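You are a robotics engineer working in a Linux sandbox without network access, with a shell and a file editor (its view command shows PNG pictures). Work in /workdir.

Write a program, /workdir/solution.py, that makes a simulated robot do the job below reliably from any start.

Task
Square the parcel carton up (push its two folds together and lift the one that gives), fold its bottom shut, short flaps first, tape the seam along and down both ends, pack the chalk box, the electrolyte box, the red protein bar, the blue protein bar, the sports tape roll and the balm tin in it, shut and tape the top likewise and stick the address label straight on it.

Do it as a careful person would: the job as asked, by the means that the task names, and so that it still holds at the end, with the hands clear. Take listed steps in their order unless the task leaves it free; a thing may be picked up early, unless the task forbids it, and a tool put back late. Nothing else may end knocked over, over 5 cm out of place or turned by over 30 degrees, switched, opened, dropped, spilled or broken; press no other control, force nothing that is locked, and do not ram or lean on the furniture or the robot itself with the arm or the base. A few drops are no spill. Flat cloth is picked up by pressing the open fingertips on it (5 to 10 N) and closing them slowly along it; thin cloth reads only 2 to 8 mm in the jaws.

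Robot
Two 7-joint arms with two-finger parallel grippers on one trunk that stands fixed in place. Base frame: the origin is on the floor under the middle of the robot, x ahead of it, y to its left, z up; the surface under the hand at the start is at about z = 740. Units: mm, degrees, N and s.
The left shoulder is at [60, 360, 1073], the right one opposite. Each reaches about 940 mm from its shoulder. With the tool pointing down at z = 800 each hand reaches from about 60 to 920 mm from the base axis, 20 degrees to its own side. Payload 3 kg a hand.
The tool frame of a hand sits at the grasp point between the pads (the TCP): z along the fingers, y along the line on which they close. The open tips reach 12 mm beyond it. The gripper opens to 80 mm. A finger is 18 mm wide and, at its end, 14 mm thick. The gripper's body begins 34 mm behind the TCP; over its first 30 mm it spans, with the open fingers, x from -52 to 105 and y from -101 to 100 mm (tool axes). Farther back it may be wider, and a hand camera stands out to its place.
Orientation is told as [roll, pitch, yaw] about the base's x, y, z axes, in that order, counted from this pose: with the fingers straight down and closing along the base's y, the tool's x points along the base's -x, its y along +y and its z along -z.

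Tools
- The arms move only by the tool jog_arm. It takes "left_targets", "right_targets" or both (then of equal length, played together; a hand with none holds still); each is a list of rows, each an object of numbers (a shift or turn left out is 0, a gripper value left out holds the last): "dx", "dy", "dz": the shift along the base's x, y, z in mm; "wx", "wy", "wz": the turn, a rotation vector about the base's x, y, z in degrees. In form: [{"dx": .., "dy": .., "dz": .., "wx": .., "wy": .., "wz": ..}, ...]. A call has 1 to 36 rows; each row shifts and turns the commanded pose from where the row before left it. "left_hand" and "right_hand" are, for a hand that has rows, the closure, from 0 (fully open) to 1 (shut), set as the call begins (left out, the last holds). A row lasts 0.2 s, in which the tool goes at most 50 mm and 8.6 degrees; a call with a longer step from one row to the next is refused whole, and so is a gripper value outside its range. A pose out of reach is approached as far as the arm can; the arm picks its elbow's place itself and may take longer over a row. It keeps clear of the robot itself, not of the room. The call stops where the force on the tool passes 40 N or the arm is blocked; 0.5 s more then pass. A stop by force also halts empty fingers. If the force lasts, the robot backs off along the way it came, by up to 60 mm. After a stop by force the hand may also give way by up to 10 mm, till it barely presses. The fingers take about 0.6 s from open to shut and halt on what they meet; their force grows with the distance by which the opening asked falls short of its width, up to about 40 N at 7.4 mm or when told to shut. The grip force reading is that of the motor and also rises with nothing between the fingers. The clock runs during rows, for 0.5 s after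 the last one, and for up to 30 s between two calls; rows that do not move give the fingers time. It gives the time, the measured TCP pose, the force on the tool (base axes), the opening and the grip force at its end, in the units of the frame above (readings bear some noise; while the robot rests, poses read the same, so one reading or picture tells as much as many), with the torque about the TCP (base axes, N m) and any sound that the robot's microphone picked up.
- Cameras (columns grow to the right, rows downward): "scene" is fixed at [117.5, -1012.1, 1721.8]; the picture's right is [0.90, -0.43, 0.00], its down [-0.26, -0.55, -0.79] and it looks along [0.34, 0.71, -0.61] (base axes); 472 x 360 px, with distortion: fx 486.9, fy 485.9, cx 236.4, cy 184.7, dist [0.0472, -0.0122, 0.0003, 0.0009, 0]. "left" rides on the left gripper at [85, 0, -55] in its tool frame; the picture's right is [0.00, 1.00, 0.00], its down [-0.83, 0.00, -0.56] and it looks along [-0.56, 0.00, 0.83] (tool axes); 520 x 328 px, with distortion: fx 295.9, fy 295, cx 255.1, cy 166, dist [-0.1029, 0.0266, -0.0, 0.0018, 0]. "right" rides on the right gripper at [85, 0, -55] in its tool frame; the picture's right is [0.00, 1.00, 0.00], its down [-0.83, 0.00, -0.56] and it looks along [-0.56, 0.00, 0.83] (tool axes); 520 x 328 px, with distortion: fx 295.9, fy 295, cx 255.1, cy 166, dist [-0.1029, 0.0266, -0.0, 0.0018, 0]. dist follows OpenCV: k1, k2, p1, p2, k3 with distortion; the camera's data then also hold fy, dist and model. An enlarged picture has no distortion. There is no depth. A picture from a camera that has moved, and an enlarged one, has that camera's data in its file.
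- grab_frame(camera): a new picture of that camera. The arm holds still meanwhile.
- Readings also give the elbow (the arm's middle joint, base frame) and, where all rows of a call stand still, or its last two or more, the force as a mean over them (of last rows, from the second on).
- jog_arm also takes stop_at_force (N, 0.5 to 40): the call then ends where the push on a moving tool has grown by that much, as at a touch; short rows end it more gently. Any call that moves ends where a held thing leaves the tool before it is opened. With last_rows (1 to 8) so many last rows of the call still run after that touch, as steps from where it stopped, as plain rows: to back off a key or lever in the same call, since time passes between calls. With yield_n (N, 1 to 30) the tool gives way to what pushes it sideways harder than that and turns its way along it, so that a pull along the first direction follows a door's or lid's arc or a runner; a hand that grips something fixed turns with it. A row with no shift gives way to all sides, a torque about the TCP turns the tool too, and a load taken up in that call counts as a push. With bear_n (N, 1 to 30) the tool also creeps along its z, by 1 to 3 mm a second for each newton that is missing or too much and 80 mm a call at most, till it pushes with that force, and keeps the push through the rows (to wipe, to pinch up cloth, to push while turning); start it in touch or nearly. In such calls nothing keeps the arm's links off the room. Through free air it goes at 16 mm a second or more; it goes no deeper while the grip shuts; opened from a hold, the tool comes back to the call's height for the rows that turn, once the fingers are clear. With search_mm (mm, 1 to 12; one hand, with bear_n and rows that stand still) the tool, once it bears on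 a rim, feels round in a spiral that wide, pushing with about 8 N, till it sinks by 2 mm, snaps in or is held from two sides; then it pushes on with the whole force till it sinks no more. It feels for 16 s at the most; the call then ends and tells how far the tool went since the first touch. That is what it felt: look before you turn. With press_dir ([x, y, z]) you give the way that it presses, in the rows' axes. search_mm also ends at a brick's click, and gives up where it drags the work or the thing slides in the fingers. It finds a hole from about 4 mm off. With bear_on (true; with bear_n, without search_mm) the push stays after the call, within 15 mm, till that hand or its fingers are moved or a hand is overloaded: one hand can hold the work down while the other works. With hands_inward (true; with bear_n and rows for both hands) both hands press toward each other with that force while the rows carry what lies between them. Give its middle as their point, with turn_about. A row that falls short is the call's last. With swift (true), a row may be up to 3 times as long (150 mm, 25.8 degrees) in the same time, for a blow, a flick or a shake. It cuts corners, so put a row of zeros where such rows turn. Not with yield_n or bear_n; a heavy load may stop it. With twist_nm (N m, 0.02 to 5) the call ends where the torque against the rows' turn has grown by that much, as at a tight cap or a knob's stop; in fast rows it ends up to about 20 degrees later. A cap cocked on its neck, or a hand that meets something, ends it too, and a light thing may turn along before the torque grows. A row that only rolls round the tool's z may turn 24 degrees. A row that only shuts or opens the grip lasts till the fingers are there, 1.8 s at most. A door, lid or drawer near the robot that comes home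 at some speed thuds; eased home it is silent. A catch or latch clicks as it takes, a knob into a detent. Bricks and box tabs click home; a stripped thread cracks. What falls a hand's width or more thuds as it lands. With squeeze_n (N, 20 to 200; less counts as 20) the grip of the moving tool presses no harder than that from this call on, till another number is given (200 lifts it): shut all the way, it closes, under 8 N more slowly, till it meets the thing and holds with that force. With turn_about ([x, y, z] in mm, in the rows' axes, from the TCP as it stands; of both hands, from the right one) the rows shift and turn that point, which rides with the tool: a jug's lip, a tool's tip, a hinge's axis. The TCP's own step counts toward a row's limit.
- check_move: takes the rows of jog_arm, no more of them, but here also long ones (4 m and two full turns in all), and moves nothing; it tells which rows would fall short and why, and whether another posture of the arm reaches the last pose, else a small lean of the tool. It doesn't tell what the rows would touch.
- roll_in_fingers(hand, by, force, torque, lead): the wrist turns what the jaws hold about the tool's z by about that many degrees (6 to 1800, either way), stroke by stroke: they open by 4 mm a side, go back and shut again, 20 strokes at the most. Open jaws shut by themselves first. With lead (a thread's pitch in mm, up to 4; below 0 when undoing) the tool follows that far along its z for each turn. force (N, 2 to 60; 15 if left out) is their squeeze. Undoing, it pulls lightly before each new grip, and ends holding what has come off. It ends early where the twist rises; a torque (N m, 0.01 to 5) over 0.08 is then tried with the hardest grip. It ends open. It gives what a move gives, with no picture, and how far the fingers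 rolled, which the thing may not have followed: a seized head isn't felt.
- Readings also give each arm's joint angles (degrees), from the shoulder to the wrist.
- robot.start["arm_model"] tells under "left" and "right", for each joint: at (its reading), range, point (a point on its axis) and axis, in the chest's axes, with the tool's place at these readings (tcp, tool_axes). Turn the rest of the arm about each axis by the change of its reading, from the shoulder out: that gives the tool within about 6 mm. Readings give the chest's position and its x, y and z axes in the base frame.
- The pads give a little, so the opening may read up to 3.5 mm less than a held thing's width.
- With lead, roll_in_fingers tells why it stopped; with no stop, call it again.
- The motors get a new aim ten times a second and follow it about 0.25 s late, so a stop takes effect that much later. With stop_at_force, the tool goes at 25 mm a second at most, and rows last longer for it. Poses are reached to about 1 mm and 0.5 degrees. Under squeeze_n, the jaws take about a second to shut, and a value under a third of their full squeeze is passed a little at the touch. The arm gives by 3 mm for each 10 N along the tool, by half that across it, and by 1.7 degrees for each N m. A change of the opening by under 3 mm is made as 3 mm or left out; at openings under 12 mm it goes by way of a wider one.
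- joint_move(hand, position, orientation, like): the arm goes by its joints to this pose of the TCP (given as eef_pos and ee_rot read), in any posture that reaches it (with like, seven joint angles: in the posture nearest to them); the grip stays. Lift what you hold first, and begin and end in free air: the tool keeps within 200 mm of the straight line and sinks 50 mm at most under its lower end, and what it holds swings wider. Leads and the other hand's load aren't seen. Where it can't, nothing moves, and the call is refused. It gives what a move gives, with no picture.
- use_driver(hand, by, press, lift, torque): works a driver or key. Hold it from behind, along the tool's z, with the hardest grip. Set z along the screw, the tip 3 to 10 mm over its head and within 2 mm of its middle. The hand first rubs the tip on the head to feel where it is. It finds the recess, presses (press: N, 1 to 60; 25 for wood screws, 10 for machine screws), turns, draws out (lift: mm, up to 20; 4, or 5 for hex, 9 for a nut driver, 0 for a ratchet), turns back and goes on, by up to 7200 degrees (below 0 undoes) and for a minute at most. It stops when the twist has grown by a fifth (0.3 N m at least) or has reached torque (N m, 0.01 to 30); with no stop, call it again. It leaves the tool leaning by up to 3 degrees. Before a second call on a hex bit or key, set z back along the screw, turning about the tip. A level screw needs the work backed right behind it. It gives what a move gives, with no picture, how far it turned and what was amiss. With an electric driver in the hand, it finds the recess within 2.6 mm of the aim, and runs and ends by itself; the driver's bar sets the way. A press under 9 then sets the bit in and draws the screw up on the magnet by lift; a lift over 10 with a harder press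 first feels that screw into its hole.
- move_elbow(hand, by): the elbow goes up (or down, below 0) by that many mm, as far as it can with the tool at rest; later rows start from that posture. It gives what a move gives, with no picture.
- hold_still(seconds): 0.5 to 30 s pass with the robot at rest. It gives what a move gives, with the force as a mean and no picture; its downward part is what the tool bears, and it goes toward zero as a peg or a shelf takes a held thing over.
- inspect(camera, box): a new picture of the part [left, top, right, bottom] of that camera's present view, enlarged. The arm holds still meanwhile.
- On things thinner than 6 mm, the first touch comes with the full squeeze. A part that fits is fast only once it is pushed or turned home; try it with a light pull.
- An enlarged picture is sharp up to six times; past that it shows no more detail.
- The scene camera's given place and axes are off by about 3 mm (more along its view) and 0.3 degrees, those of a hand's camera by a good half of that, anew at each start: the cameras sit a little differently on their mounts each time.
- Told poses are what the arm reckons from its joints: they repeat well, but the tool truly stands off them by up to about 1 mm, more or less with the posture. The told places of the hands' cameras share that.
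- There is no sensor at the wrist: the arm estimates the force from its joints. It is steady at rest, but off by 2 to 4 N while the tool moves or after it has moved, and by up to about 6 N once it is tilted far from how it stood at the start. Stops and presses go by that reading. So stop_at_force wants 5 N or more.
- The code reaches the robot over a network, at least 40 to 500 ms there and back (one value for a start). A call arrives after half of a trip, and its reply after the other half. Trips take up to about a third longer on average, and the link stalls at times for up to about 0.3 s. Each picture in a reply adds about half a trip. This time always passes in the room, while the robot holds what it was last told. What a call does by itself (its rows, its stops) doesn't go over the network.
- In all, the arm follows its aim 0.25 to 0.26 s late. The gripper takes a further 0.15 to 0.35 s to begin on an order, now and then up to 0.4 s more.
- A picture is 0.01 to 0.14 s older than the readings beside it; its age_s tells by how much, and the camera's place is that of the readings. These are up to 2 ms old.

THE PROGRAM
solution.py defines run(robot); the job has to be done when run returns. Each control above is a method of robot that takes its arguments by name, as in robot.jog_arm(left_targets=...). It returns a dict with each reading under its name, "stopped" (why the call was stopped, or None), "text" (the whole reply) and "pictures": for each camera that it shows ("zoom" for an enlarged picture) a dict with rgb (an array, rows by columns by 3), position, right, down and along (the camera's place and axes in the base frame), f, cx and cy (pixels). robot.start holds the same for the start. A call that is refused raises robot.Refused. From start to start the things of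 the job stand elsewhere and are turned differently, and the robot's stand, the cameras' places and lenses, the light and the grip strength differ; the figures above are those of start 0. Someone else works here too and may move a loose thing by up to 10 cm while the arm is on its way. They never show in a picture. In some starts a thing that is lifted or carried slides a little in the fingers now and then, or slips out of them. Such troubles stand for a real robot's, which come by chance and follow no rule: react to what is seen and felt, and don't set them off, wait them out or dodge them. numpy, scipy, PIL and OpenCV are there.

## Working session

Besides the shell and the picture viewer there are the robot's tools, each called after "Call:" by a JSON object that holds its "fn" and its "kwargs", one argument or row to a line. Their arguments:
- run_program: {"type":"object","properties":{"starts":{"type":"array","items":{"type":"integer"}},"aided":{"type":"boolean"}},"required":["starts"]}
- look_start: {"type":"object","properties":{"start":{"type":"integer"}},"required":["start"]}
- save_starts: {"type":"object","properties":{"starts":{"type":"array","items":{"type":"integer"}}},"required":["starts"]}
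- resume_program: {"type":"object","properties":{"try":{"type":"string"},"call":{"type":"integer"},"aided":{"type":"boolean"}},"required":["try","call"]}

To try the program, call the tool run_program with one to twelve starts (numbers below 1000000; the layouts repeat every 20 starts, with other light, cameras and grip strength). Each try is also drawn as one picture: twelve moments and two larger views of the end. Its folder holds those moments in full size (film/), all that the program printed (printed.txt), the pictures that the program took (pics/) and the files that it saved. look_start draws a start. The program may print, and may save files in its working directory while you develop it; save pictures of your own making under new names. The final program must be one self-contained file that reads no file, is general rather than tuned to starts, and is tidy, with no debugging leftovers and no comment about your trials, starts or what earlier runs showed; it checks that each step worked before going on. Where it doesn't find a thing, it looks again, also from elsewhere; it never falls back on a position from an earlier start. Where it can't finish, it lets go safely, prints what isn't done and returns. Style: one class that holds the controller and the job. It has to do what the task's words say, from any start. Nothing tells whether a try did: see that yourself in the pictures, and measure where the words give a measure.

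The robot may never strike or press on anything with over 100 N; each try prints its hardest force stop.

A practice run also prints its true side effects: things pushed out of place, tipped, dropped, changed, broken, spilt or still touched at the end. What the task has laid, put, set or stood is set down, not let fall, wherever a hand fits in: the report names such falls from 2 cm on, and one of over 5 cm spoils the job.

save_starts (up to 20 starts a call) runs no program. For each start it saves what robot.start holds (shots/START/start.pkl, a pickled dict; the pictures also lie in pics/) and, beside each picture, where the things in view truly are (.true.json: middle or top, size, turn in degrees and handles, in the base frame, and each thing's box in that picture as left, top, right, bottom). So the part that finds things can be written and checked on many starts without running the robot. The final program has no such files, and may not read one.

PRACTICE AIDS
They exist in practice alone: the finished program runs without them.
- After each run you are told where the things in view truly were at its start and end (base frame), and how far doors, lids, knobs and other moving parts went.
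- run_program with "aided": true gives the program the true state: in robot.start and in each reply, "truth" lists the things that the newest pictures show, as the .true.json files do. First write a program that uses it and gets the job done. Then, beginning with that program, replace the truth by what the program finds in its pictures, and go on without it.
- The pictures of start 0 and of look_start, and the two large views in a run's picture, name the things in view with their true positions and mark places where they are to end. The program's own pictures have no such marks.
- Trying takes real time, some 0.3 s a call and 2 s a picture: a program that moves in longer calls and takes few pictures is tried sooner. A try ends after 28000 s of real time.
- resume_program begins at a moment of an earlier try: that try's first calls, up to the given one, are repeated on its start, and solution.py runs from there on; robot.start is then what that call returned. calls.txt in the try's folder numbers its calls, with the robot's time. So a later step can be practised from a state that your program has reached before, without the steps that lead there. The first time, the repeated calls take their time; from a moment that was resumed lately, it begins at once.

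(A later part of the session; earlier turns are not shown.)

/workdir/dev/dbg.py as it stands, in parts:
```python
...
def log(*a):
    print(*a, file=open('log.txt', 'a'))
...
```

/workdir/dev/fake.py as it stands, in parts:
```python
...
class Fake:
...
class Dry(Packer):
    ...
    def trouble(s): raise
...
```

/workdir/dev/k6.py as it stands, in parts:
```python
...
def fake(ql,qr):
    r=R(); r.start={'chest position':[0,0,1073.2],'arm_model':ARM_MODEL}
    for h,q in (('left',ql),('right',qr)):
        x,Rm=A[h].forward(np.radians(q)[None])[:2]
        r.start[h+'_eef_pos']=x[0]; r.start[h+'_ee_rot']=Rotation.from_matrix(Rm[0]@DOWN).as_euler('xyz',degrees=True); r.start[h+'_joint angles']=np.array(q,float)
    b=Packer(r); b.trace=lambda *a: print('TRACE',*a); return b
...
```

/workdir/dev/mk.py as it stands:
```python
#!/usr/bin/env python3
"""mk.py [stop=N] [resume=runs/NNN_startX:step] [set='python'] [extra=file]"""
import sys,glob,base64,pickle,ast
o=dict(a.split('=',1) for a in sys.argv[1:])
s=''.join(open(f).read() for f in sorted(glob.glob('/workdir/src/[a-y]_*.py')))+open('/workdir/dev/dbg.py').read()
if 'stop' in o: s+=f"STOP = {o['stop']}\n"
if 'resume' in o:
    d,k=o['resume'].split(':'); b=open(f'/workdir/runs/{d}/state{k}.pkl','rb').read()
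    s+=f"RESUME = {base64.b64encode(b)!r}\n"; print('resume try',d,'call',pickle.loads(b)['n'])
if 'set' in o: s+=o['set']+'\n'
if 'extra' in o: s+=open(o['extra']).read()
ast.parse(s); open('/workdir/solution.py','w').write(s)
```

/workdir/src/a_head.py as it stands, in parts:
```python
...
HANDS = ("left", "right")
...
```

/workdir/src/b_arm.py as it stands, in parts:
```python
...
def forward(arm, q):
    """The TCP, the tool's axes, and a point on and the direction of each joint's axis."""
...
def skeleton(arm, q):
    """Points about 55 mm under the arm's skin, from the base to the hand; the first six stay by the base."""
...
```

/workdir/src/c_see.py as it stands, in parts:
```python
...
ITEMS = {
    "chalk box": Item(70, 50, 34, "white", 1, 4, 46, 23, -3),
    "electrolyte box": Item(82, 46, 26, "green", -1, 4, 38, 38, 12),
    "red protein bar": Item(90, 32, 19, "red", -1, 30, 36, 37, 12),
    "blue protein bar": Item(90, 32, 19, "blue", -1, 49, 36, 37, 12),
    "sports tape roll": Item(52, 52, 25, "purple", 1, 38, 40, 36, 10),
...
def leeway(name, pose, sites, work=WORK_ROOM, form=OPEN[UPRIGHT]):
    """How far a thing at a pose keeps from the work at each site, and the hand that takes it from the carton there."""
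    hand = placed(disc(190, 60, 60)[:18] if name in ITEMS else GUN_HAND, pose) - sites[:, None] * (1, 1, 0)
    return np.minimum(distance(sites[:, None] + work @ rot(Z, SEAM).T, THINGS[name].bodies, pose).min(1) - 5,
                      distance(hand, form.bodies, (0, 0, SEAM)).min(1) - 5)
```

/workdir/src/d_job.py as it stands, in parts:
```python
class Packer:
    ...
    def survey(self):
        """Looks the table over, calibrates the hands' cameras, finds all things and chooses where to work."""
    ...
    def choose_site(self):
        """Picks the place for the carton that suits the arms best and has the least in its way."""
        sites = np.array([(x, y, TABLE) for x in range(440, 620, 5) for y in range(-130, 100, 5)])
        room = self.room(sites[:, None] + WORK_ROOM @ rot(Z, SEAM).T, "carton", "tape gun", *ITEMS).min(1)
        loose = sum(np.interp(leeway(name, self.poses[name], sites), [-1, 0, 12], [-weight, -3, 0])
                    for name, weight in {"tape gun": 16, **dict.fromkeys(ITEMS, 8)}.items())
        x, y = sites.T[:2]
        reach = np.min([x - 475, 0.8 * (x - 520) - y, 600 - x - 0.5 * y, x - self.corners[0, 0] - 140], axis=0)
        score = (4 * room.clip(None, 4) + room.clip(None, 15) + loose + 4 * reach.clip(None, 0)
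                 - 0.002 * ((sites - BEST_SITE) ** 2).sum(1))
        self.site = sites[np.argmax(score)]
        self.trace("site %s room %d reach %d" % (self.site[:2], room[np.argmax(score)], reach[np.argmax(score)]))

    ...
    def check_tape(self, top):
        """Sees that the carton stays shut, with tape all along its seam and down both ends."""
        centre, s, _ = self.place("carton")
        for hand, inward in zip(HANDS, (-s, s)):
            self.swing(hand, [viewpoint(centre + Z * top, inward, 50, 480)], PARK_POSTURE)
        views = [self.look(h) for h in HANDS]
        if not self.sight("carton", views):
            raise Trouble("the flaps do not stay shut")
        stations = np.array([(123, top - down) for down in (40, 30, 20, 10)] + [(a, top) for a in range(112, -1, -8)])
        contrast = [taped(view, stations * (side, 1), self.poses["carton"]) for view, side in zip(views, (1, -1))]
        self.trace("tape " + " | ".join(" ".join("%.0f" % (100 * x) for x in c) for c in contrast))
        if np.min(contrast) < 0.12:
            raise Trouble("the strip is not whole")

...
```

Call:
{"fn": "run_program", "kwargs": {
  "starts": [42,57,60,46]
}}

```text
start 42: the program ran to its end; ended at 390 s after 183 calls; force stops 0; side effects: starter back bottom is still touched; starter front bottom is still touched; picture: runs/085_start42/film.png
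truly, at the start (base frame, mm): parcel carton middle [638.0, 65.0, 742.0], turned -90.0 degrees; chalk box middle [781.0, 230.0, 757.0], turned -137.0 degrees; parcel carton inside top [593.0, 65.0, 828.0], turned -90.0 degrees; electrolyte box middle [664.0, 394.0, 753.0], turned -116.0 degrees; red protein bar middle [500.0, 233.0, 749.0], turned -135.0 degrees; blue protein bar middle [462.0, 345.0, 749.0], turned 85.0 degrees; sports tape roll middle [777.0, 352.0, 752.0], turned -139.0 degrees; balm tin middle [608.0, 276.0, 751.0], turned 174.0 degrees; address label middle [713.0, -465.0, 815.0], turned -90.0 degrees; parcel carton back wall middle [638.0, -105.0, 752.0], turned to 178.0 degrees (shut 90.0, open 0.0); parcel carton back bottom flap middle [544.0, -105.0, 752.0], turned to 0.0 degrees (shut 90.0, open 0.0); parcel carton back top flap middle [732.0, -105.0, 752.0], turned to 0.0 degrees (shut 90.0, open 0.0); red tape gun middle [637.0, -306.0, 769.0], turned 2.0 degrees; parcel carton front bottom flap middle [544.0, 65.0, 742.0], turned to 0.0 degrees (shut 90.0, open 0.0); parcel carton left wall middle [638.0, 100.0, 749.0], turned to 2.0 degrees (shut 90.0, open 0.0); parcel carton front top flap middle [732.0, 65.0, 742.0], turned to 0.0 degrees (shut 90.0, open 0.0)
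truly, at the end (base frame, mm): parcel carton middle [499.0, -56.0, 876.0], turned -62.0 degrees; chalk box middle [783.0, 244.0, 757.0], turned -139.0 degrees; parcel carton inside top [575.0, -15.0, 921.0], turned -62.0 degrees; red protein bar middle [500.0, 233.0, 749.0], turned -135.0 degrees; blue protein bar middle [462.0, 345.0, 749.0], turned 85.0 degrees; sports tape roll middle [777.0, 352.0, 752.0], turned -139.0 degrees; address label middle [713.0, -465.0, 815.0], turned -90.0 degrees; parcel carton left bottom flap middle [538.0, 54.0, 924.0], turned to 89.6 degrees (shut 90.0, open 0.0); parcel carton left wall middle [518.0, 92.0, 876.0], turned to 89.8 degrees (shut 90.0, open 0.0); parcel carton back bottom flap middle [614.0, 5.0, 930.0], turned to 86.1 degrees (shut 90.0, open 0.0); parcel carton front bottom flap middle [537.0, -36.0, 929.0], turned to 87.0 degrees (shut 90.0, open 0.0); parcel carton right bottom flap middle [613.0, -85.0, 924.0], turned to 89.6 degrees (shut 90.0, open 0.0); parcel carton front top flap middle [499.0, -56.0, 783.0], turned to 0.7 degrees (shut 90.0, open 0.0); parcel carton right wall middle [633.0, -123.0, 876.0], turned to 89.8 degrees (shut 90.0, open 0.0); parcel carton right top flap middle [633.0, -123.0, 787.0], turned to -0.1 degrees (shut 90.0, open 0.0); red tape gun middle [841.0, -386.0, 767.0], turned 141.0 degrees
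truly, parts that move: parcel carton back wall turns from 90 (shut) to 0 (open) degrees: 178 at the start, 46.8 to 178 on the way, 90.2 at the end; parcel carton back bottom flap turns from 90 (shut) to 0 (open) degrees: 0 at the start, -2 to 90.2 on the way, 86.1 at the end; parcel carton back top flap turns from 90 (shut) to 0 (open) degrees: 0 at the start, 0 to 1 on the way, 1 at the end; parcel carton front bottom flap turns from 90 (shut) to 0 (open) degrees: 0 at the start, -2 to 90.3 on the way, 87 at the end; parcel carton left wall turns from 90 (shut) to 0 (open) degrees: 2 at the start, 2 to 133.2 on the way, 89.8 at the end; parcel carton front top flap turns from 90 (shut) to 0 (open) degrees: 0 at the start, 0 to 1.3 on the way, 0.7 at the end; parcel carton right wall turns from 90 (shut) to 0 (open) degrees: 2 at the start, 2 to 133.2 on the way, 89.8 at the end; parcel carton right top flap turns from 90 (shut) to 0 (open) degrees: -0 at the start, -0.1 to -0 on the way, -0.1 at the end
Trouble in trying to tape the bottom: stopped in row 4 (right hand): the held thing left the tool; the commanded pose is now the measured one

start 57: the program ran to its end; ended at 482 s after 228 calls; force stops 0; side effects: none; picture: runs/085_start57/film.png
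truly, at the start (base frame, mm): parcel carton middle [537.0, 99.0, 742.0], turned -93.0 degrees; chalk box middle [700.0, 521.0, 757.0], turned 96.0 degrees; parcel carton inside top [492.0, 101.0, 828.0], turned -93.0 degrees; electrolyte box middle [640.0, 416.0, 753.0], turned 168.0 degrees; red protein bar middle [500.0, 343.0, 749.0], turned -165.0 degrees; blue protein bar middle [442.0, 434.0, 749.0], turned -62.0 degrees; sports tape roll middle [656.0, 266.0, 752.0], turned -57.0 degrees; balm tin middle [532.0, 481.0, 751.0], turned 86.0 degrees; address label middle [645.0, -462.0, 815.0], turned -73.0 degrees; parcel carton back wall middle [527.0, -71.0, 752.0], turned to 178.0 degrees (shut 90.0, open 0.0); parcel carton back bottom flap middle [433.0, -65.0, 752.0], turned to 0.0 degrees (shut 90.0, open 0.0); parcel carton right bottom flap middle [435.0, -101.0, 745.0], turned to -0.0 degrees (shut 90.0, open 0.0); parcel carton right wall middle [525.0, -106.0, 745.0], turned to 2.0 degrees (shut 90.0, open 0.0); parcel carton back top flap middle [620.0, -76.0, 752.0], turned to 0.0 degrees (shut 90.0, open 0.0); parcel carton front bottom flap middle [443.0, 104.0, 742.0], turned to 0.0 degrees (shut 90.0, open 0.0); parcel carton left bottom flap middle [449.0, 139.0, 749.0], turned to 0.0 degrees (shut 90.0, open 0.0)
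truly, at the end (base frame, mm): parcel carton middle [456.0, -33.0, 876.0], turned -63.0 degrees; chalk box middle [700.0, 521.0, 757.0], turned 96.0 degrees; parcel carton inside top [534.0, 6.0, 921.0], turned -63.0 degrees; electrolyte box middle [640.0, 416.0, 753.0], turned 168.0 degrees; red protein bar middle [500.0, 343.0, 749.0], turned -165.0 degrees; blue protein bar middle [442.0, 434.0, 749.0], turned -62.0 degrees; sports tape roll middle [656.0, 266.0, 752.0], turned -57.0 degrees; balm tin middle [532.0, 481.0, 751.0], turned 86.0 degrees; address label middle [645.0, -462.0, 815.0], turned -73.0 degrees; parcel carton left bottom flap middle [498.0, 76.0, 923.0], turned to 90.0 degrees (shut 90.0, open 0.0); parcel carton right bottom flap middle [569.0, -65.0, 923.0], turned to 90.0 degrees (shut 90.0, open 0.0); parcel carton left wall middle [479.0, 115.0, 876.0], turned to 89.9 degrees (shut 90.0, open 0.0); parcel carton right wall middle [589.0, -103.0, 876.0], turned to 89.9 degrees (shut 90.0, open 0.0); parcel carton back bottom flap middle [573.0, 25.0, 927.0], turned to 90.3 degrees (shut 90.0, open 0.0); parcel carton front bottom flap middle [495.0, -14.0, 927.0], turned to 90.2 degrees (shut 90.0, open 0.0); parcel carton back wall middle [611.0, 45.0, 876.0], turned to 90.1 degrees (shut 90.0, open 0.0)
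truly, parts that move: parcel carton back wall turns from 90 (shut) to 0 (open) degrees: 178 at the start, 46.8 to 178 on the way, 90.1 at the end; parcel carton back bottom flap turns from 90 (shut) to 0 (open) degrees: 0 at the start, -1.9 to 90.3 on the way, 90.3 at the end; parcel carton right bottom flap turns from 90 (shut) to 0 (open) degrees: -0 at the start, -0.3 to 119.5 on the way, 90 at the end; parcel carton right wall turns from 90 (shut) to 0 (open) degrees: 2 at the start, 2 to 133.2 on the way, 89.9 at the end; parcel carton back top flap turns from 90 (shut) to 0 (open) degrees: 0 at the start, -0.1 to 1.2 on the way, 1.1 at the end; parcel carton front bottom flap turns from 90 (shut) to 0 (open) degrees: 0 at the start, -1.9 to 90.3 on the way, 90.2 at the end; parcel carton left bottom flap turns from 90 (shut) to 0 (open) degrees: 0 at the start, -0.1 to 120.2 on the way, 90 at the end; parcel carton left wall turns from 90 (shut) to 0 (open) degrees: 2 at the start, 2 to 133.2 on the way, 89.9 at the end

start 60: the program ran to its end; ended at 415 s after 226 calls; force stops 0; side effects: none; picture: runs/085_start60/film.png
truly, at the start (base frame, mm): parcel carton middle [511.0, 104.0, 742.0], turned -73.0 degrees; chalk box middle [691.0, 191.0, 757.0], turned -91.0 degrees; parcel carton inside top [469.0, 90.0, 828.0], turned -73.0 degrees; electrolyte box middle [543.0, 334.0, 753.0], turned 51.0 degrees; red protein bar middle [706.0, 300.0, 749.0], turned -167.0 degrees; blue protein bar middle [786.0, 417.0, 749.0], turned -5.0 degrees; sports tape roll middle [580.0, 469.0, 752.0], turned 17.0 degrees; balm tin middle [642.0, 392.0, 751.0], turned 94.0 degrees; address label middle [665.0, -468.0, 815.0], turned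 -75.0 degrees; parcel carton back top flap middle [651.0, -31.0, 752.0], turned to 0.0 degrees (shut 90.0, open 0.0); parcel carton back wall middle [562.0, -59.0, 752.0], turned to 178.0 degrees (shut 90.0, open 0.0); parcel carton front top flap middle [601.0, 131.0, 742.0], turned to 0.0 degrees (shut 90.0, open 0.0); parcel carton back bottom flap middle [472.0, -86.0, 752.0], turned to 0.0 degrees (shut 90.0, open 0.0); parcel carton left top flap middle [587.0, 164.0, 749.0], turned to 0.0 degrees (shut 90.0, open 0.0); parcel carton left wall middle [501.0, 137.0, 749.0], turned to 2.0 degrees (shut 90.0, open 0.0); parcel carton front bottom flap middle [422.0, 76.0, 742.0], turned to 0.0 degrees (shut 90.0, open 0.0)
truly, at the end (base frame, mm): parcel carton middle [470.0, -23.0, 876.0], turned -63.0 degrees; chalk box middle [691.0, 191.0, 757.0], turned -91.0 degrees; parcel carton inside top [547.0, 16.0, 921.0], turned -63.0 degrees; electrolyte box middle [543.0, 334.0, 753.0], turned 51.0 degrees; red protein bar middle [706.0, 300.0, 749.0], turned -167.0 degrees; blue protein bar middle [786.0, 417.0, 749.0], turned -5.0 degrees; sports tape roll middle [580.0, 469.0, 752.0], turned 17.0 degrees; balm tin middle [642.0, 392.0, 751.0], turned 94.0 degrees; address label middle [665.0, -468.0, 815.0], turned -75.0 degrees; parcel carton right bottom flap middle [583.0, -54.0, 923.0], turned to 90.0 degrees (shut 90.0, open 0.0); parcel carton left bottom flap middle [511.0, 86.0, 923.0], turned to 90.0 degrees (shut 90.0, open 0.0); parcel carton right wall middle [603.0, -92.0, 876.0], turned to 90.0 degrees (shut 90.0, open 0.0); parcel carton left wall middle [491.0, 125.0, 876.0], turned to 89.9 degrees (shut 90.0, open 0.0); parcel carton front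 bottom flap middle [508.0, -4.0, 927.0], turned to 90.2 degrees (shut 90.0, open 0.0); parcel carton back bottom flap middle [586.0, 36.0, 927.0], turned to 90.2 degrees (shut 90.0, open 0.0); parcel carton back wall middle [624.0, 56.0, 876.0], turned to 90.0 degrees (shut 90.0, open 0.0)
truly, parts that move: parcel carton back top flap turns from 90 (shut) to 0 (open) degrees: 0 at the start, 0 to 0.8 on the way, 0.8 at the end; parcel carton back wall turns from 90 (shut) to 0 (open) degrees: 178 at the start, 47.2 to 178 on the way, 90 at the end; parcel carton front top flap turns from 90 (shut) to 0 (open) degrees: 0 at the start, 0 to 1.1 on the way, 1 at the end; parcel carton back bottom flap turns from 90 (shut) to 0 (open) degrees: 0 at the start, -2.1 to 90.3 on the way, 90.2 at the end; parcel carton left top flap turns from 90 (shut) to 0 (open) degrees: 0 at the start, 0 to 0 on the way, 0 at the end; parcel carton left wall turns from 90 (shut) to 0 (open) degrees: 2 at the start, 2 to 132.8 on the way, 89.9 at the end; parcel carton front bottom flap turns from 90 (shut) to 0 (open) degrees: 0 at the start, -2.2 to 90.3 on the way, 90.2 at the end; parcel carton right wall turns from 90 (shut) to 0 (open) degrees: 2 at the start, 2 to 132.8 on the way, 90 at the end

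start 46: the program ran to its end; ended at 475 s after 249 calls; force stops 0; side effects: none; picture: runs/085_start46/film.png
truly, at the start (base frame, mm): parcel carton middle [438.0, 65.0, 742.0], turned -90.0 degrees; chalk box middle [661.0, 186.0, 757.0], turned 110.0 degrees; parcel carton inside top [393.0, 65.0, 828.0], turned -90.0 degrees; electrolyte box middle [588.0, 417.0, 753.0], turned 66.0 degrees; red protein bar middle [304.0, 367.0, 749.0], turned 71.0 degrees; blue protein bar middle [439.0, 227.0, 749.0], turned 19.0 degrees; sports tape roll middle [598.0, 275.0, 752.0], turned 23.0 degrees; balm tin middle [440.0, 392.0, 751.0], turned -114.0 degrees; address label middle [513.0, -465.0, 815.0], turned -90.0 degrees; parcel carton back wall middle [438.0, -105.0, 752.0], turned to 178.0 degrees (shut 90.0, open 0.0); parcel carton back top flap middle [532.0, -105.0, 752.0], turned to 0.0 degrees (shut 90.0, open 0.0); parcel carton back bottom flap middle [344.0, -105.0, 752.0], turned to 0.0 degrees (shut 90.0, open 0.0); parcel carton front top flap middle [532.0, 65.0, 742.0], turned to 0.0 degrees (shut 90.0, open 0.0); parcel carton left wall middle [438.0, 100.0, 749.0], turned to 2.0 degrees (shut 90.0, open 0.0); parcel carton left top flap middle [528.0, 100.0, 749.0], turned to 0.0 degrees (shut 90.0, open 0.0); parcel carton front bottom flap middle [344.0, 65.0, 742.0], turned to 0.0 degrees (shut 90.0, open 0.0)
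truly, at the end (base frame, mm): parcel carton middle [405.0, -76.0, 876.0], turned -63.0 degrees; chalk box middle [661.0, 186.0, 757.0], turned 110.0 degrees; parcel carton inside top [482.0, -36.0, 921.0], turned -63.0 degrees; electrolyte box middle [588.0, 417.0, 753.0], turned 66.0 degrees; red protein bar middle [304.0, 367.0, 749.0], turned 71.0 degrees; blue protein bar middle [441.0, 236.0, 749.0], turned 11.0 degrees; sports tape roll middle [598.0, 275.0, 752.0], turned 23.0 degrees; balm tin middle [440.0, 392.0, 751.0], turned -114.0 degrees; address label middle [513.0, -465.0, 815.0], turned -90.0 degrees; parcel carton left bottom flap middle [446.0, 34.0, 923.0], turned to 90.0 degrees (shut 90.0, open 0.0); parcel carton right bottom flap middle [518.0, -107.0, 923.0], turned to 90.0 degrees (shut 90.0, open 0.0); parcel carton left wall middle [427.0, 72.0, 876.0], turned to 90.0 degrees (shut 90.0, open 0.0); parcel carton right wall middle [537.0, -145.0, 876.0], turned to 90.0 degrees (shut 90.0, open 0.0); parcel carton back bottom flap middle [521.0, -17.0, 927.0], turned to 90.3 degrees (shut 90.0, open 0.0); parcel carton front bottom flap middle [443.0, -56.0, 927.0], turned to 90.2 degrees (shut 90.0, open 0.0); parcel carton back wall middle [559.0, 3.0, 876.0], turned to 90.0 degrees (shut 90.0, open 0.0)
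truly, parts that move: parcel carton back wall turns from 90 (shut) to 0 (open) degrees: 178 at the start, 46.7 to 178 on the way, 90 at the end; parcel carton back top flap turns from 90 (shut) to 0 (open) degrees: 0 at the start, -0.6 to 1.7 on the way, 1.7 at the end; parcel carton back bottom flap turns from 90 (shut) to 0 (open) degrees: 0 at the start, -2.1 to 90.3 on the way, 90.3 at the end; parcel carton front top flap turns from 90 (shut) to 0 (open) degrees: 0 at the start, 0 to 0.5 on the way, 0.5 at the end; parcel carton left wall turns from 90 (shut) to 0 (open) degrees: 2 at the start, 2 to 133.3 on the way, 90 at the end; parcel carton left top flap turns from 90 (shut) to 0 (open) degrees: 0 at the start, 0 to 0 on the way, -0 at the end; parcel carton front bottom flap turns from 90 (shut) to 0 (open) degrees: 0 at the start, -1.9 to 90.3 on the way, 90.2 at the end; parcel carton right top flap turns from 90 (shut) to 0 (open) degrees: -0 at the start, -0 to -0 on the way, -0 at the end
```

```bash
cd /workdir; for s in 42 57 60 46; do echo "== $s"; awk '/== tape the bottom/{f=1} f' runs/085_start$s/log.txt | grep -E "^[0-9]+ (lifted|inhand|corner|down|cut|away|tape)|TROUB|check|STOP" | head -15 | sed -E 's/#[0-9]+ t[0-9]+ //; s/L \[[^]]*\] o[0-9.]+ m[0-9]+ //' | cut -c1-260; done; tail -12 runs/085_start42/log.txt | cut -c1-200; tail -8 runs/085_start42/calls.txt | cut -c1-200
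```

```text
== 42
48 lifted aside 0  R [0,-2,-5] T[0.03,-0.07,-0.04] o22.1 g21 m32
49 inhand 0.98 [2.  1.2 0.1]  R [-1,-5,-5] T[0.3,-0.57,0.35] o22.1 m41
   STOPPED #182 jog_arm stopped in row 4 (right hand): the held thing left the tool; the commanded pose is now the measured one
TROUBLE seal:1168 tape:1262 roll:1253 _move2:1579 Trouble('stopped in row 4 (right hand): the held thing left the tool; the commanded pose is now the measured one')
== 57
48 lifted aside 0  R [0,-2,-4] T[0.17,0.21,-0.21] o22.1 g29 m27
49 inhand 0.98 [-0.7 -0.2  0. ]  R [-1,-2,-7] T[0.39,-0.03,-0.22] o22.1 m42
57 corner  R [-4,0,-7] T[1.24,0.23,0.42] o22.9 m46 rip
58 down  R [-5,4,-7] T[1.1,0.05,-0.18] o24.1 m44 rip, rip
   check [532.   5.] right hand would fall short: row 1, 2, 3, 4, 5, 6, 7, 8, 9, 10, 11, 12, 13, 14, 15, 16, 17, 18, 19, 20 (row 1: the arm would meet the other arm; short by 4.0 mm [-28, 45, 58, 98, -8, 78, -121] [17, 41, 64, 112, -120, 88, 67]
59 cut  R [-5,2,-6] T[0.83,-0.27,0.01] o23.3 m33 snap
60 away  R [-1,0,-8] T[0.47,-0.25,-0.2] o22.1 m38
62 tape 66 61 62 63 82 82 80 82 81 82 82 82 81 83 83 82 83 83 83 | 78 79 81 82 56 56 58 61 61 63 64 66 66 66 68 72 71 72 73  R [0,1,2] T[-0.05,0.11,-0.15] o52.1 m60
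== 60
48 lifted aside 0  R [2,2,-5] T[-0.3,0.42,0.09] o21.9 g29 m33
49 inhand 0.98 [-0.4  0.6  0.2]  R [5,-1,-2] T[-0.11,0.19,-0.01] o21.9 m39
57 corner  R [4,5,-2] T[0.95,0.33,-0.11] o22.4 m44 rip
58 down  R [4,6,-2] T[0.99,0.28,-0.08] o23.8 m22 rip
   check [546.  19.] right hand would fall short: row 1, 2, 3, 4, 5, 6, 7, 8, 9, 10, 11, 12, 13, 14, 15, 16, 17, 18, 19, 20 (row 1: the arm would meet the other arm; short by 4.0 mm [-27, 46, 57, 95, -9, 80, -123] [9, 66, 80, 110, -142, 103, 53]
59 cut  R [6,2,-3] T[0.29,0.37,-0.33] o23.5 m22 snap
60 away  R [6,-1,-2] T[0.27,0.03,0.13] o22.1 m19
62 tape 59 59 60 58 80 80 80 80 81 81 82 82 81 83 83 83 84 84 84 | 55 53 52 54 56 55 57 57 60 62 65 65 67 69 68 67 69 70 71  R [1,1,1] T[-0.24,0.28,0.11] o52.1 m57
== 46
54 lifted aside 0  R [0,1,-4] T[-0.23,0.41,0.1] o22.0 g38 m33
55 inhand 0.98 [ 0.2  0.4 -0.3]  R [2,0,-4] T[-0.22,0.3,0.38] o22.0 m35
63 corner  R [-3,6,-1] T[0.89,0.73,0.78] o22.6 m45 rip
64 down  R [-2,7,-3] T[0.82,0.67,0.74] o23.9 m45 rip, rip
   check [481. -38.] right hand would fall short: row 6, 7, 8, 9, 10, 11, 12, 13, 14, 15, 16, 17, 18, 19, 20 (row 6: the arm would meet the other arm; short by 4.0 mm and 0.0 degree [-28, 42, 61, 107, -6, 71, -118] [17, 29, 64, 123, -111, 86, 74]
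65 cut  R [0,4,-2] T[0.55,0.83,0.7] o23.2 m24 snap
66 away  R [1,-1,-4] T[-0.01,0.29,0.52] o22.0 m31
68 tape 56 58 58 58 80 80 78 81 80 78 80 80 82 82 82 84 83 83 84 | 36 35 38 34 56 57 58 60 62 63 64 66 66 68 69 71 72 72 73  R [0,0,1] T[-0.03,-0.07,0.06] o52.0 m74
== tape the bottom step 5 #161 t353
45   see SHUT189 q0.99 [576, -18, 118]  
46   see tape gun q0.98 [637, -306, 2]  
47   see tape gun q0.98 [636, -306, 3]  
48 lifted aside 0 #177 t379  L [-1,1,11] o64.4 m38 R [0,-2,-5] T[0.03,-0.07,-0.04] o22.1 g21 m32
49 inhand 0.98 [2.  1.2 0.1] #181 t386  L [-1,1,12] o64.4 m38 R [-1,-5,-5] T[0.3,-0.57,0.35] o22.1 m41
   STOPPED #182 jog_arm stopped in row 4 (right hand): the held thing left the tool; the commanded pose is now the measured one
TROUBLE seal:1168 tape:1262 roll:1253 _move2:1579 Trouble('stopped in row 4 (right hand): the held thing left the tool; the commanded pose is now the measured one')
50 trouble #183 t390  L [-2,0,6] o65.3 m38 R [-1,-4,-1] T[0.38,-0.54,0.43] o0.0 m33 thud
     left [539, 62, 947] [12, 8, 21, 136, 33, 17, -61]
     right [692, -236, 1068] [-72, 66, 84, 119, -125, 12, 71]
end t390 cpu 13
176 376.7 s jog_arm
177 378.9 s jog_arm
178 385.1 s joint_move
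179 386.3 s jog_arm
180 386.6 s grab_frame
181 387.2 s grab_frame
182 389.5 s jog_arm
183 389.8 s grab_frame
```

```bash
cd /workdir
ls runs/085_start42 runs/085_start42/film | head -70 | tr '\n' ' '; python3 - <<'EOF'
from PIL import Image
import glob
d='/workdir/runs/085_start42/'
a=Image.open(sorted(glob.glob(d+'t0*trouble.png'))[0]); b=Image.open(sorted(glob.glob(d+'t0*inhand.png'))[0])
f=Image.open(sorted(glob.glob(d+'film/*'))[-1]); print(f.size)
W=Image.new('RGB',(1400,720)); W.paste(a.resize((944,720),Image.LANCZOS),(0,0)); W.paste(b.resize((456,288)),(944,0)); W.paste(f.resize((456,int(456*f.size[1]/f.size[0]))),(944,300)); W.save('/tmp/v.png')
EOF
```

```text
runs/085_start42: calls.txt film film.png log.txt pics printed.txt s017.pkl s017_carton.png s018.pkl s018_carton.png s022.pkl s022_carton.png s024.pkl s024_carton.png s028.pkl s028_carton.png s029.pkl s029_carton.png s032.pkl s032_carton.png s034.pkl s034_carton.png s035.pkl s035_carton.png s038.pkl s038_carton.png s039.pkl s039_carton.png s045.pkl s045_carton.png s046.pkl s046_tape.png s047.pkl s047_tape.png solution.py state0.pkl state1.pkl state2.pkl state3.pkl state4.pkl state5.pkl t012_site.json t012_site.png t015_pressed.json t015_pressed.png t016_slid.json t016_slid.png t019_squeezed.json t019_squeezed.png t020_open.json t020_open.png t021_back.json t021_back.png t025_left.json t025_left.png t026_turned.json t026_turned.png t027_stands.json t027_stands.png t030_pinched.json t030_pinched.png t031_square.json t031_square.png t036_short.json t036_short.png t037_shortoff.json t037_shortoff.png t040_hold.json t040_hold.png (640, 400)
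```

View /tmp/v.png

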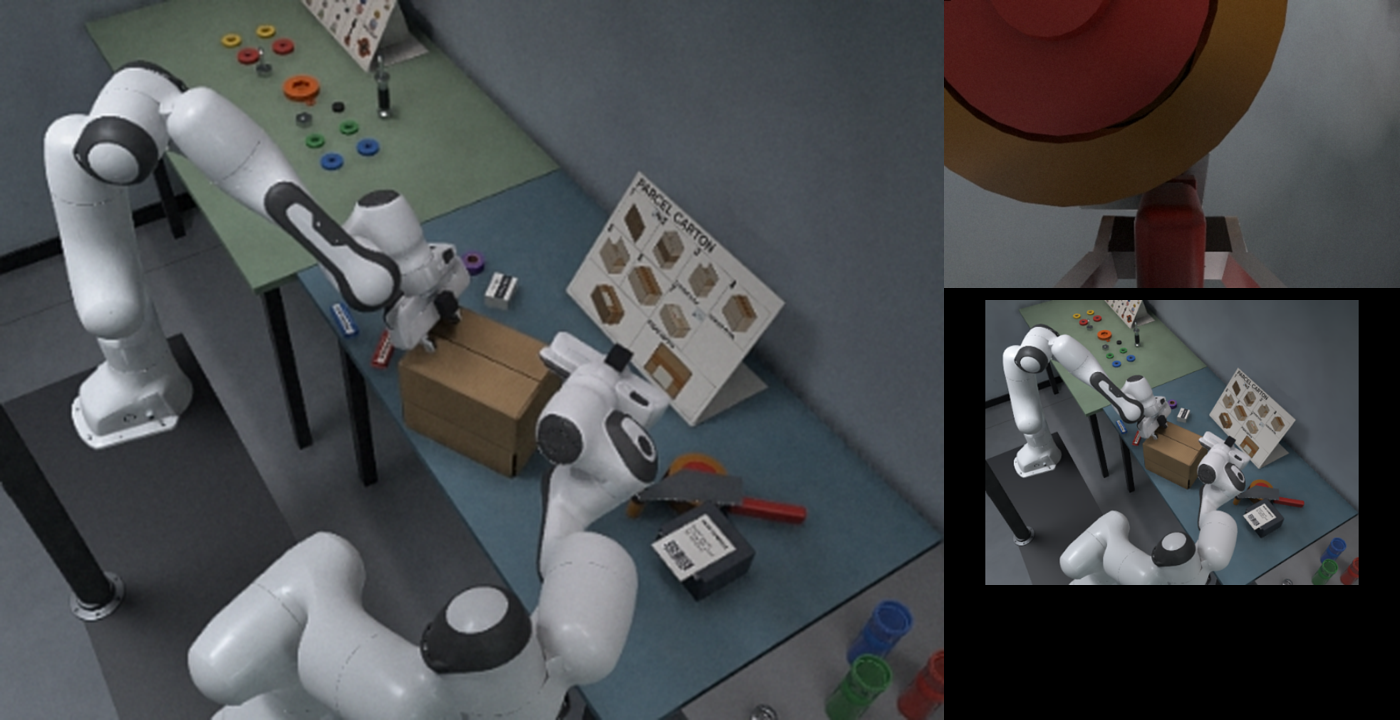

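```bash
cd /workdir && grep -l "left the tool" runs/*/log.txt | while read f; do echo "$f"; grep -A4 "^   STOPPED.*left the tool" $f | grep -v STOPPED | sed -E 's/Trouble\(.stopped in//; s/the held thing.*//; s/_move2:[0-9]+//' | grep -v "^--" | cut -c1-130 | head -12; done 2>/dev/null | head -70
```

```text
runs/011_start19/log.txt
runs/034_start2/log.txt
runs/082_start42/log.txt
TROUBLE pack:1302 put_in:1372 swing:681 _tj2:1537 Trouble('stopped (left hand): 
89 trouble #319 t616 [659, 27, 792] -63.0 90  L [-1,1,0] o14.9 m59 R [0,-2,-1] T[0.27,-0.31,-0.05] o48.8 m48 thud
     left [692, 360, 939] [24, 22, -23, 115, -2, 37, 54]
     right [470, -310, 1232] [12, -30, -8, 126, 9, 78, -67]
TROUBLE pack:1301 pick:1343 lift:723   row 5 (left hand): 
115 trouble #409 t778 [663, 29, 792] -63.0 90  L [-2,0,0] o0.0 m25 R [-1,-1,0] T[0.31,-0.2,-0.17] o48.8 m47
     left [461, 346, 787] [29, 18, -24, 149, 54, 24, -142]
     right [470, -311, 1232] [12, -30, -8, 127, 9, 78, -67]
runs/082_start48/log.txt
TROUBLE pack:1301 pick:1343 lift:724   row 7 (left hand): 
109 trouble #386 t751 [675, 21, 792] -63.0 90  L [1,0,1] o23.6 m47 R [1,0,-1] T[0.0,0.06,0.06] o49.0 m47 thud
     left [821, 173, 908] [10, 52, 3, 65, 10, 60, -75]
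     right [470, -322, 1232] [12, -30, -9, 127, 8, 78, -68]
runs/084_start42/log.txt
TROUBLE seal:1169 put_gun_away:1184 put_back:766   row 6 (right hand): 
103 trouble #382 t742 [504, -51, 876] -63.0 90  L [-2,1,-1] o66.0 m48 R [0,-2,2] T[0.41,-0.3,0.0] o0.0 m45 snap
     left [470, 291, 1232] [10, -30, -5, 126, 11, 78, -66]
     right [614, -324, 801] [-63, 54, 59, 128, -105, 33, -111]
104   see HALF189 q0.98 [584, -14, 117, 84, 84] err 1.8 -2.5 -0.2 
105   see SHUT189 q0.99 [583, -13, 116] err 0.4 -1.4 -1.1 
106   see tape gun q0.99 [667, -305, 4] err 1.1 -0.2 -0.1 
107   see tape gun q0.99 [667, -305, 4] err 1.1 -0.2 -0.2 
runs/084_start57/log.txt
TROUBLE seal:1168 tape:1279   row 5 (right hand): 
70 trouble #277 t557  L [1,-1,-2] o65.9 m54 R [-1,-1,-3] T[0.28,-0.41,0.03] o0.0 m29
     left [580, 87, 945] [-27, 45, 58, 98, -8, 77, -121]
     right [569, -61, 1112] [-65, 60, 101, 136, -132, 41, 90]
runs/085_start42/log.txt
TROUBLE seal:1168 tape:1262 roll:1253   row 4 (right hand): 
50 trouble #183 t390  L [-2,0,6] o65.3 m38 R [-1,-4,-1] T[0.38,-0.54,0.43] o0.0 m33 thud
     left [539, 62, 947] [12, 8, 21, 136, 33, 17, -61]
     right [692, -236, 1068] [-72, 66, 84, 119, -125, 12, 71]
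```

```bash
cd /workdir && cat > /tmp/t.py <<'EOF'
exec(open('/workdir/dev/fake.py').read().split("if __name__")[0])
for st,L,R in ((17,[-28,45,58,98,-8,78,-121],[17,41,64,112,-120,88,67]),(0,[-27,46,57,95,-9,80,-123],[9,66,80,110,-142,103,53]),(6,[-28,42,61,107,-6,71,-118],[17,29,64,123,-111,86,74])):
    r=Fake(st); a,c=[skeleton(r.arms[h],np.radians(q)[None])[0] for h,q in zip(HANDS,(L,R))]
    d=np.linalg.norm(c[6:,None]-a,axis=2)
    for k in np.argsort(d.ravel())[:3]:
        i,j=np.unravel_index(k,d.shape); print(st,'r',i+6,c[i+6].round(),'l',j,a[j].round(),d[i,j].round())
    print([p.round().tolist() for p in forward(r.arms['right'],np.radians(R)[None])[2][0][[3,4,6]]],[p.round().tolist() for p in forward(r.arms['left'],np.radians(L)[None])[2][0][[3,4]]], forward(r.arms['left'],np.radians(L)[None])[3][0][1].round(2))
EOF
python3 /tmp/t.py
```

```text
17 r 17 [ 190.  204. 1086.] l 0 [ 101.  282. 1073.] 119.0
17 r 16 [ 201.  182. 1088.] l 0 [ 101.  282. 1073.] 143.0
17 r 18 [ 231.  209. 1076.] l 0 [ 101.  282. 1073.] 149.0
[[263.0, -221.0, 1288.0], [241.0, 136.0, 1126.0], [325.0, 219.0, 1053.0]] [[317.0, 418.0, 1266.0], [621.0, 203.0, 1139.0]] [-0.47  0.88  0.  ]
0 r 17 [ 210.  219. 1082.] l 0 [ 100.  282. 1073.] 126.0
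0 r 16 [ 220.  196. 1079.] l 0 [ 100.  282. 1073.] 147.0
0 r 18 [ 251.  223. 1072.] l 0 [ 100.  282. 1073.] 162.0
[[338.0, -234.0, 1189.0], [257.0, 141.0, 1105.0], [345.0, 233.0, 1051.0]] [[322.0, 416.0, 1260.0], [633.0, 207.0, 1142.0]] [-0.45  0.89  0.  ]
6 r 17 [ 136.  163. 1083.] l 0 [ 101.  282. 1073.] 125.0
6 r 18 [ 177.  167. 1073.] l 0 [ 101.  282. 1073.] 138.0
6 r 16 [ 148.  141. 1088.] l 0 [ 101.  282. 1073.] 150.0
[[215.0, -235.0, 1332.0], [188.0, 102.0, 1131.0], [271.0, 178.0, 1050.0]] [[307.0, 409.0, 1281.0], [572.0, 163.0, 1129.0]] [-0.47  0.88  0.  ]
```

```bash
cd /workdir && cat > dev/sites.py <<'EOF'
exec(open('/workdir/dev/fake.py').read().split("if __name__")[0])
for i in range(20):
    r=Fake(i); b=Dry(r); r.b=b; b.i=i; b.notes=[]; b.force_site=None; b.move=lambda **k:None; b.survey()
    print(i,*b.notes,*[f'{n.split()[0]}:{leeway(n,b.poses[n],b.site[None])[0]:.0f}' for n in ('tape gun',*ITEMS) if leeway(n,b.poses[n],b.site[None])[0]<0],end=' | ' if i%2==0 else '\n')
EOF
python3 dev/sites.py; sed -i 's/0.8 \* (x - 520) - y, 600/0.35 * (x - 520) - 18 - y, 600/' src/d_job.py; echo; python3 dev/sites.py
```

```text
0 site [545.  20.] room 128 reach 0 | 1 site [515. -60.] room 91 reach 40
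2 site [580. -10.] room 96 reach 0 | 3 site [520. -40.] room 48 reach 40 red:-44
4 site [520. -20.] room 24 reach 20 tape:-19 | 5 site [580. -25.] room 99 reach 0
6 site [480. -35.] room 14 reach 3 tape:-19 | 7 site [485. -30.] room 17 reach 2 tape:-42
8 site [580. -20.] room 88 reach 0 | 9 site [480. -35.] room 14 reach 3 tape:-22
10 site [530. -40.] room 110 reach 0 | 11 site [505. -35.] room 98 reach 23
12 site [580. -20.] room 90 reach 0 | 13 site [480. -35.] room 14 reach 3 tape:-19 electrolyte:-76
14 site [520. -20.] room 20 reach 20 tape:-51 | 15 site [530. -20.] room 129 reach 0
16 site [520. -20.] room 24 reach 20 tape:-19 | 17 site [530.   5.] room 26 reach 0
18 site [530. -20.] room 81 reach 0 tape:-19 | 19 site [490. -25.] room 21 reach 1

0 site [530. -20.] room 87 reach 0 tape:-9 | 1 site [515. -60.] room 91 reach 40
2 site [580. -10.] room 96 reach 0 | 3 site [520. -40.] room 48 reach 22 red:-44
4 site [520. -20.] room 24 reach 2 tape:-19 | 5 site [580. -25.] room 99 reach 0
6 site [480. -35.] room 14 reach 3 tape:-19 | 7 site [485. -35.] room 17 reach 4 tape:-47
8 site [580. -20.] room 88 reach 0 | 9 site [480. -35.] room 14 reach 3 tape:-22
10 site [530. -40.] room 110 reach 0 | 11 site [505. -35.] room 98 reach 11
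12 site [580. -20.] room 90 reach 0 | 13 site [480. -35.] room 14 reach 3 tape:-19 electrolyte:-76
14 site [520. -20.] room 20 reach 2 tape:-51 | 15 site [530. -20.] room 129 reach 0
16 site [520. -20.] room 24 reach 2 tape:-19 | 17 site [530. -20.] room 26 reach 0 tape:-16
18 site [530. -20.] room 81 reach 0 tape:-19 | 19 site [490. -30.] room 21 reach 1
```

```bash
cd /workdir && sed -i 's/if np.min(contrast) < 0.12:/if np.min(contrast) < 0.15:/' src/d_job.py && cat > dev/sum.sh <<'EOF'
#!/bin/bash
# sum.sh RUN : the gist of each start's log
cd /workdir/runs
for d in $1_start*; do echo "== $d $(tail -1 $d/log.txt) $(grep '^==' $d/log.txt | tail -1 | cut -c1-40)"
grep -E "FAIL|TROUBLE|STOPPED|refused|swing-?[0-9]| plan |Traceback|Error|^[0-9]+ end q|aside [a-z]" $d/log.txt | sed -E "s/ #[0-9]+ t[0-9]+ .* L \[.*//; s/; the commanded.*//; s/_(move|tj)2:[0-9]+ //" | cut -c1-${2:-170} | head -${3:-12}
grep -E "inside" $d/log.txt | sed -E "s/ +inside ([a-z]+)[a-z ]* / \1 /; s/'true', //" | tr -d ',' | tr '\n' ';' | cut -c1-400; echo
done
EOF
chmod +x dev/sum.sh; python3 dev/mk.py set='MAXT=4'
```

```text
(no output)
```

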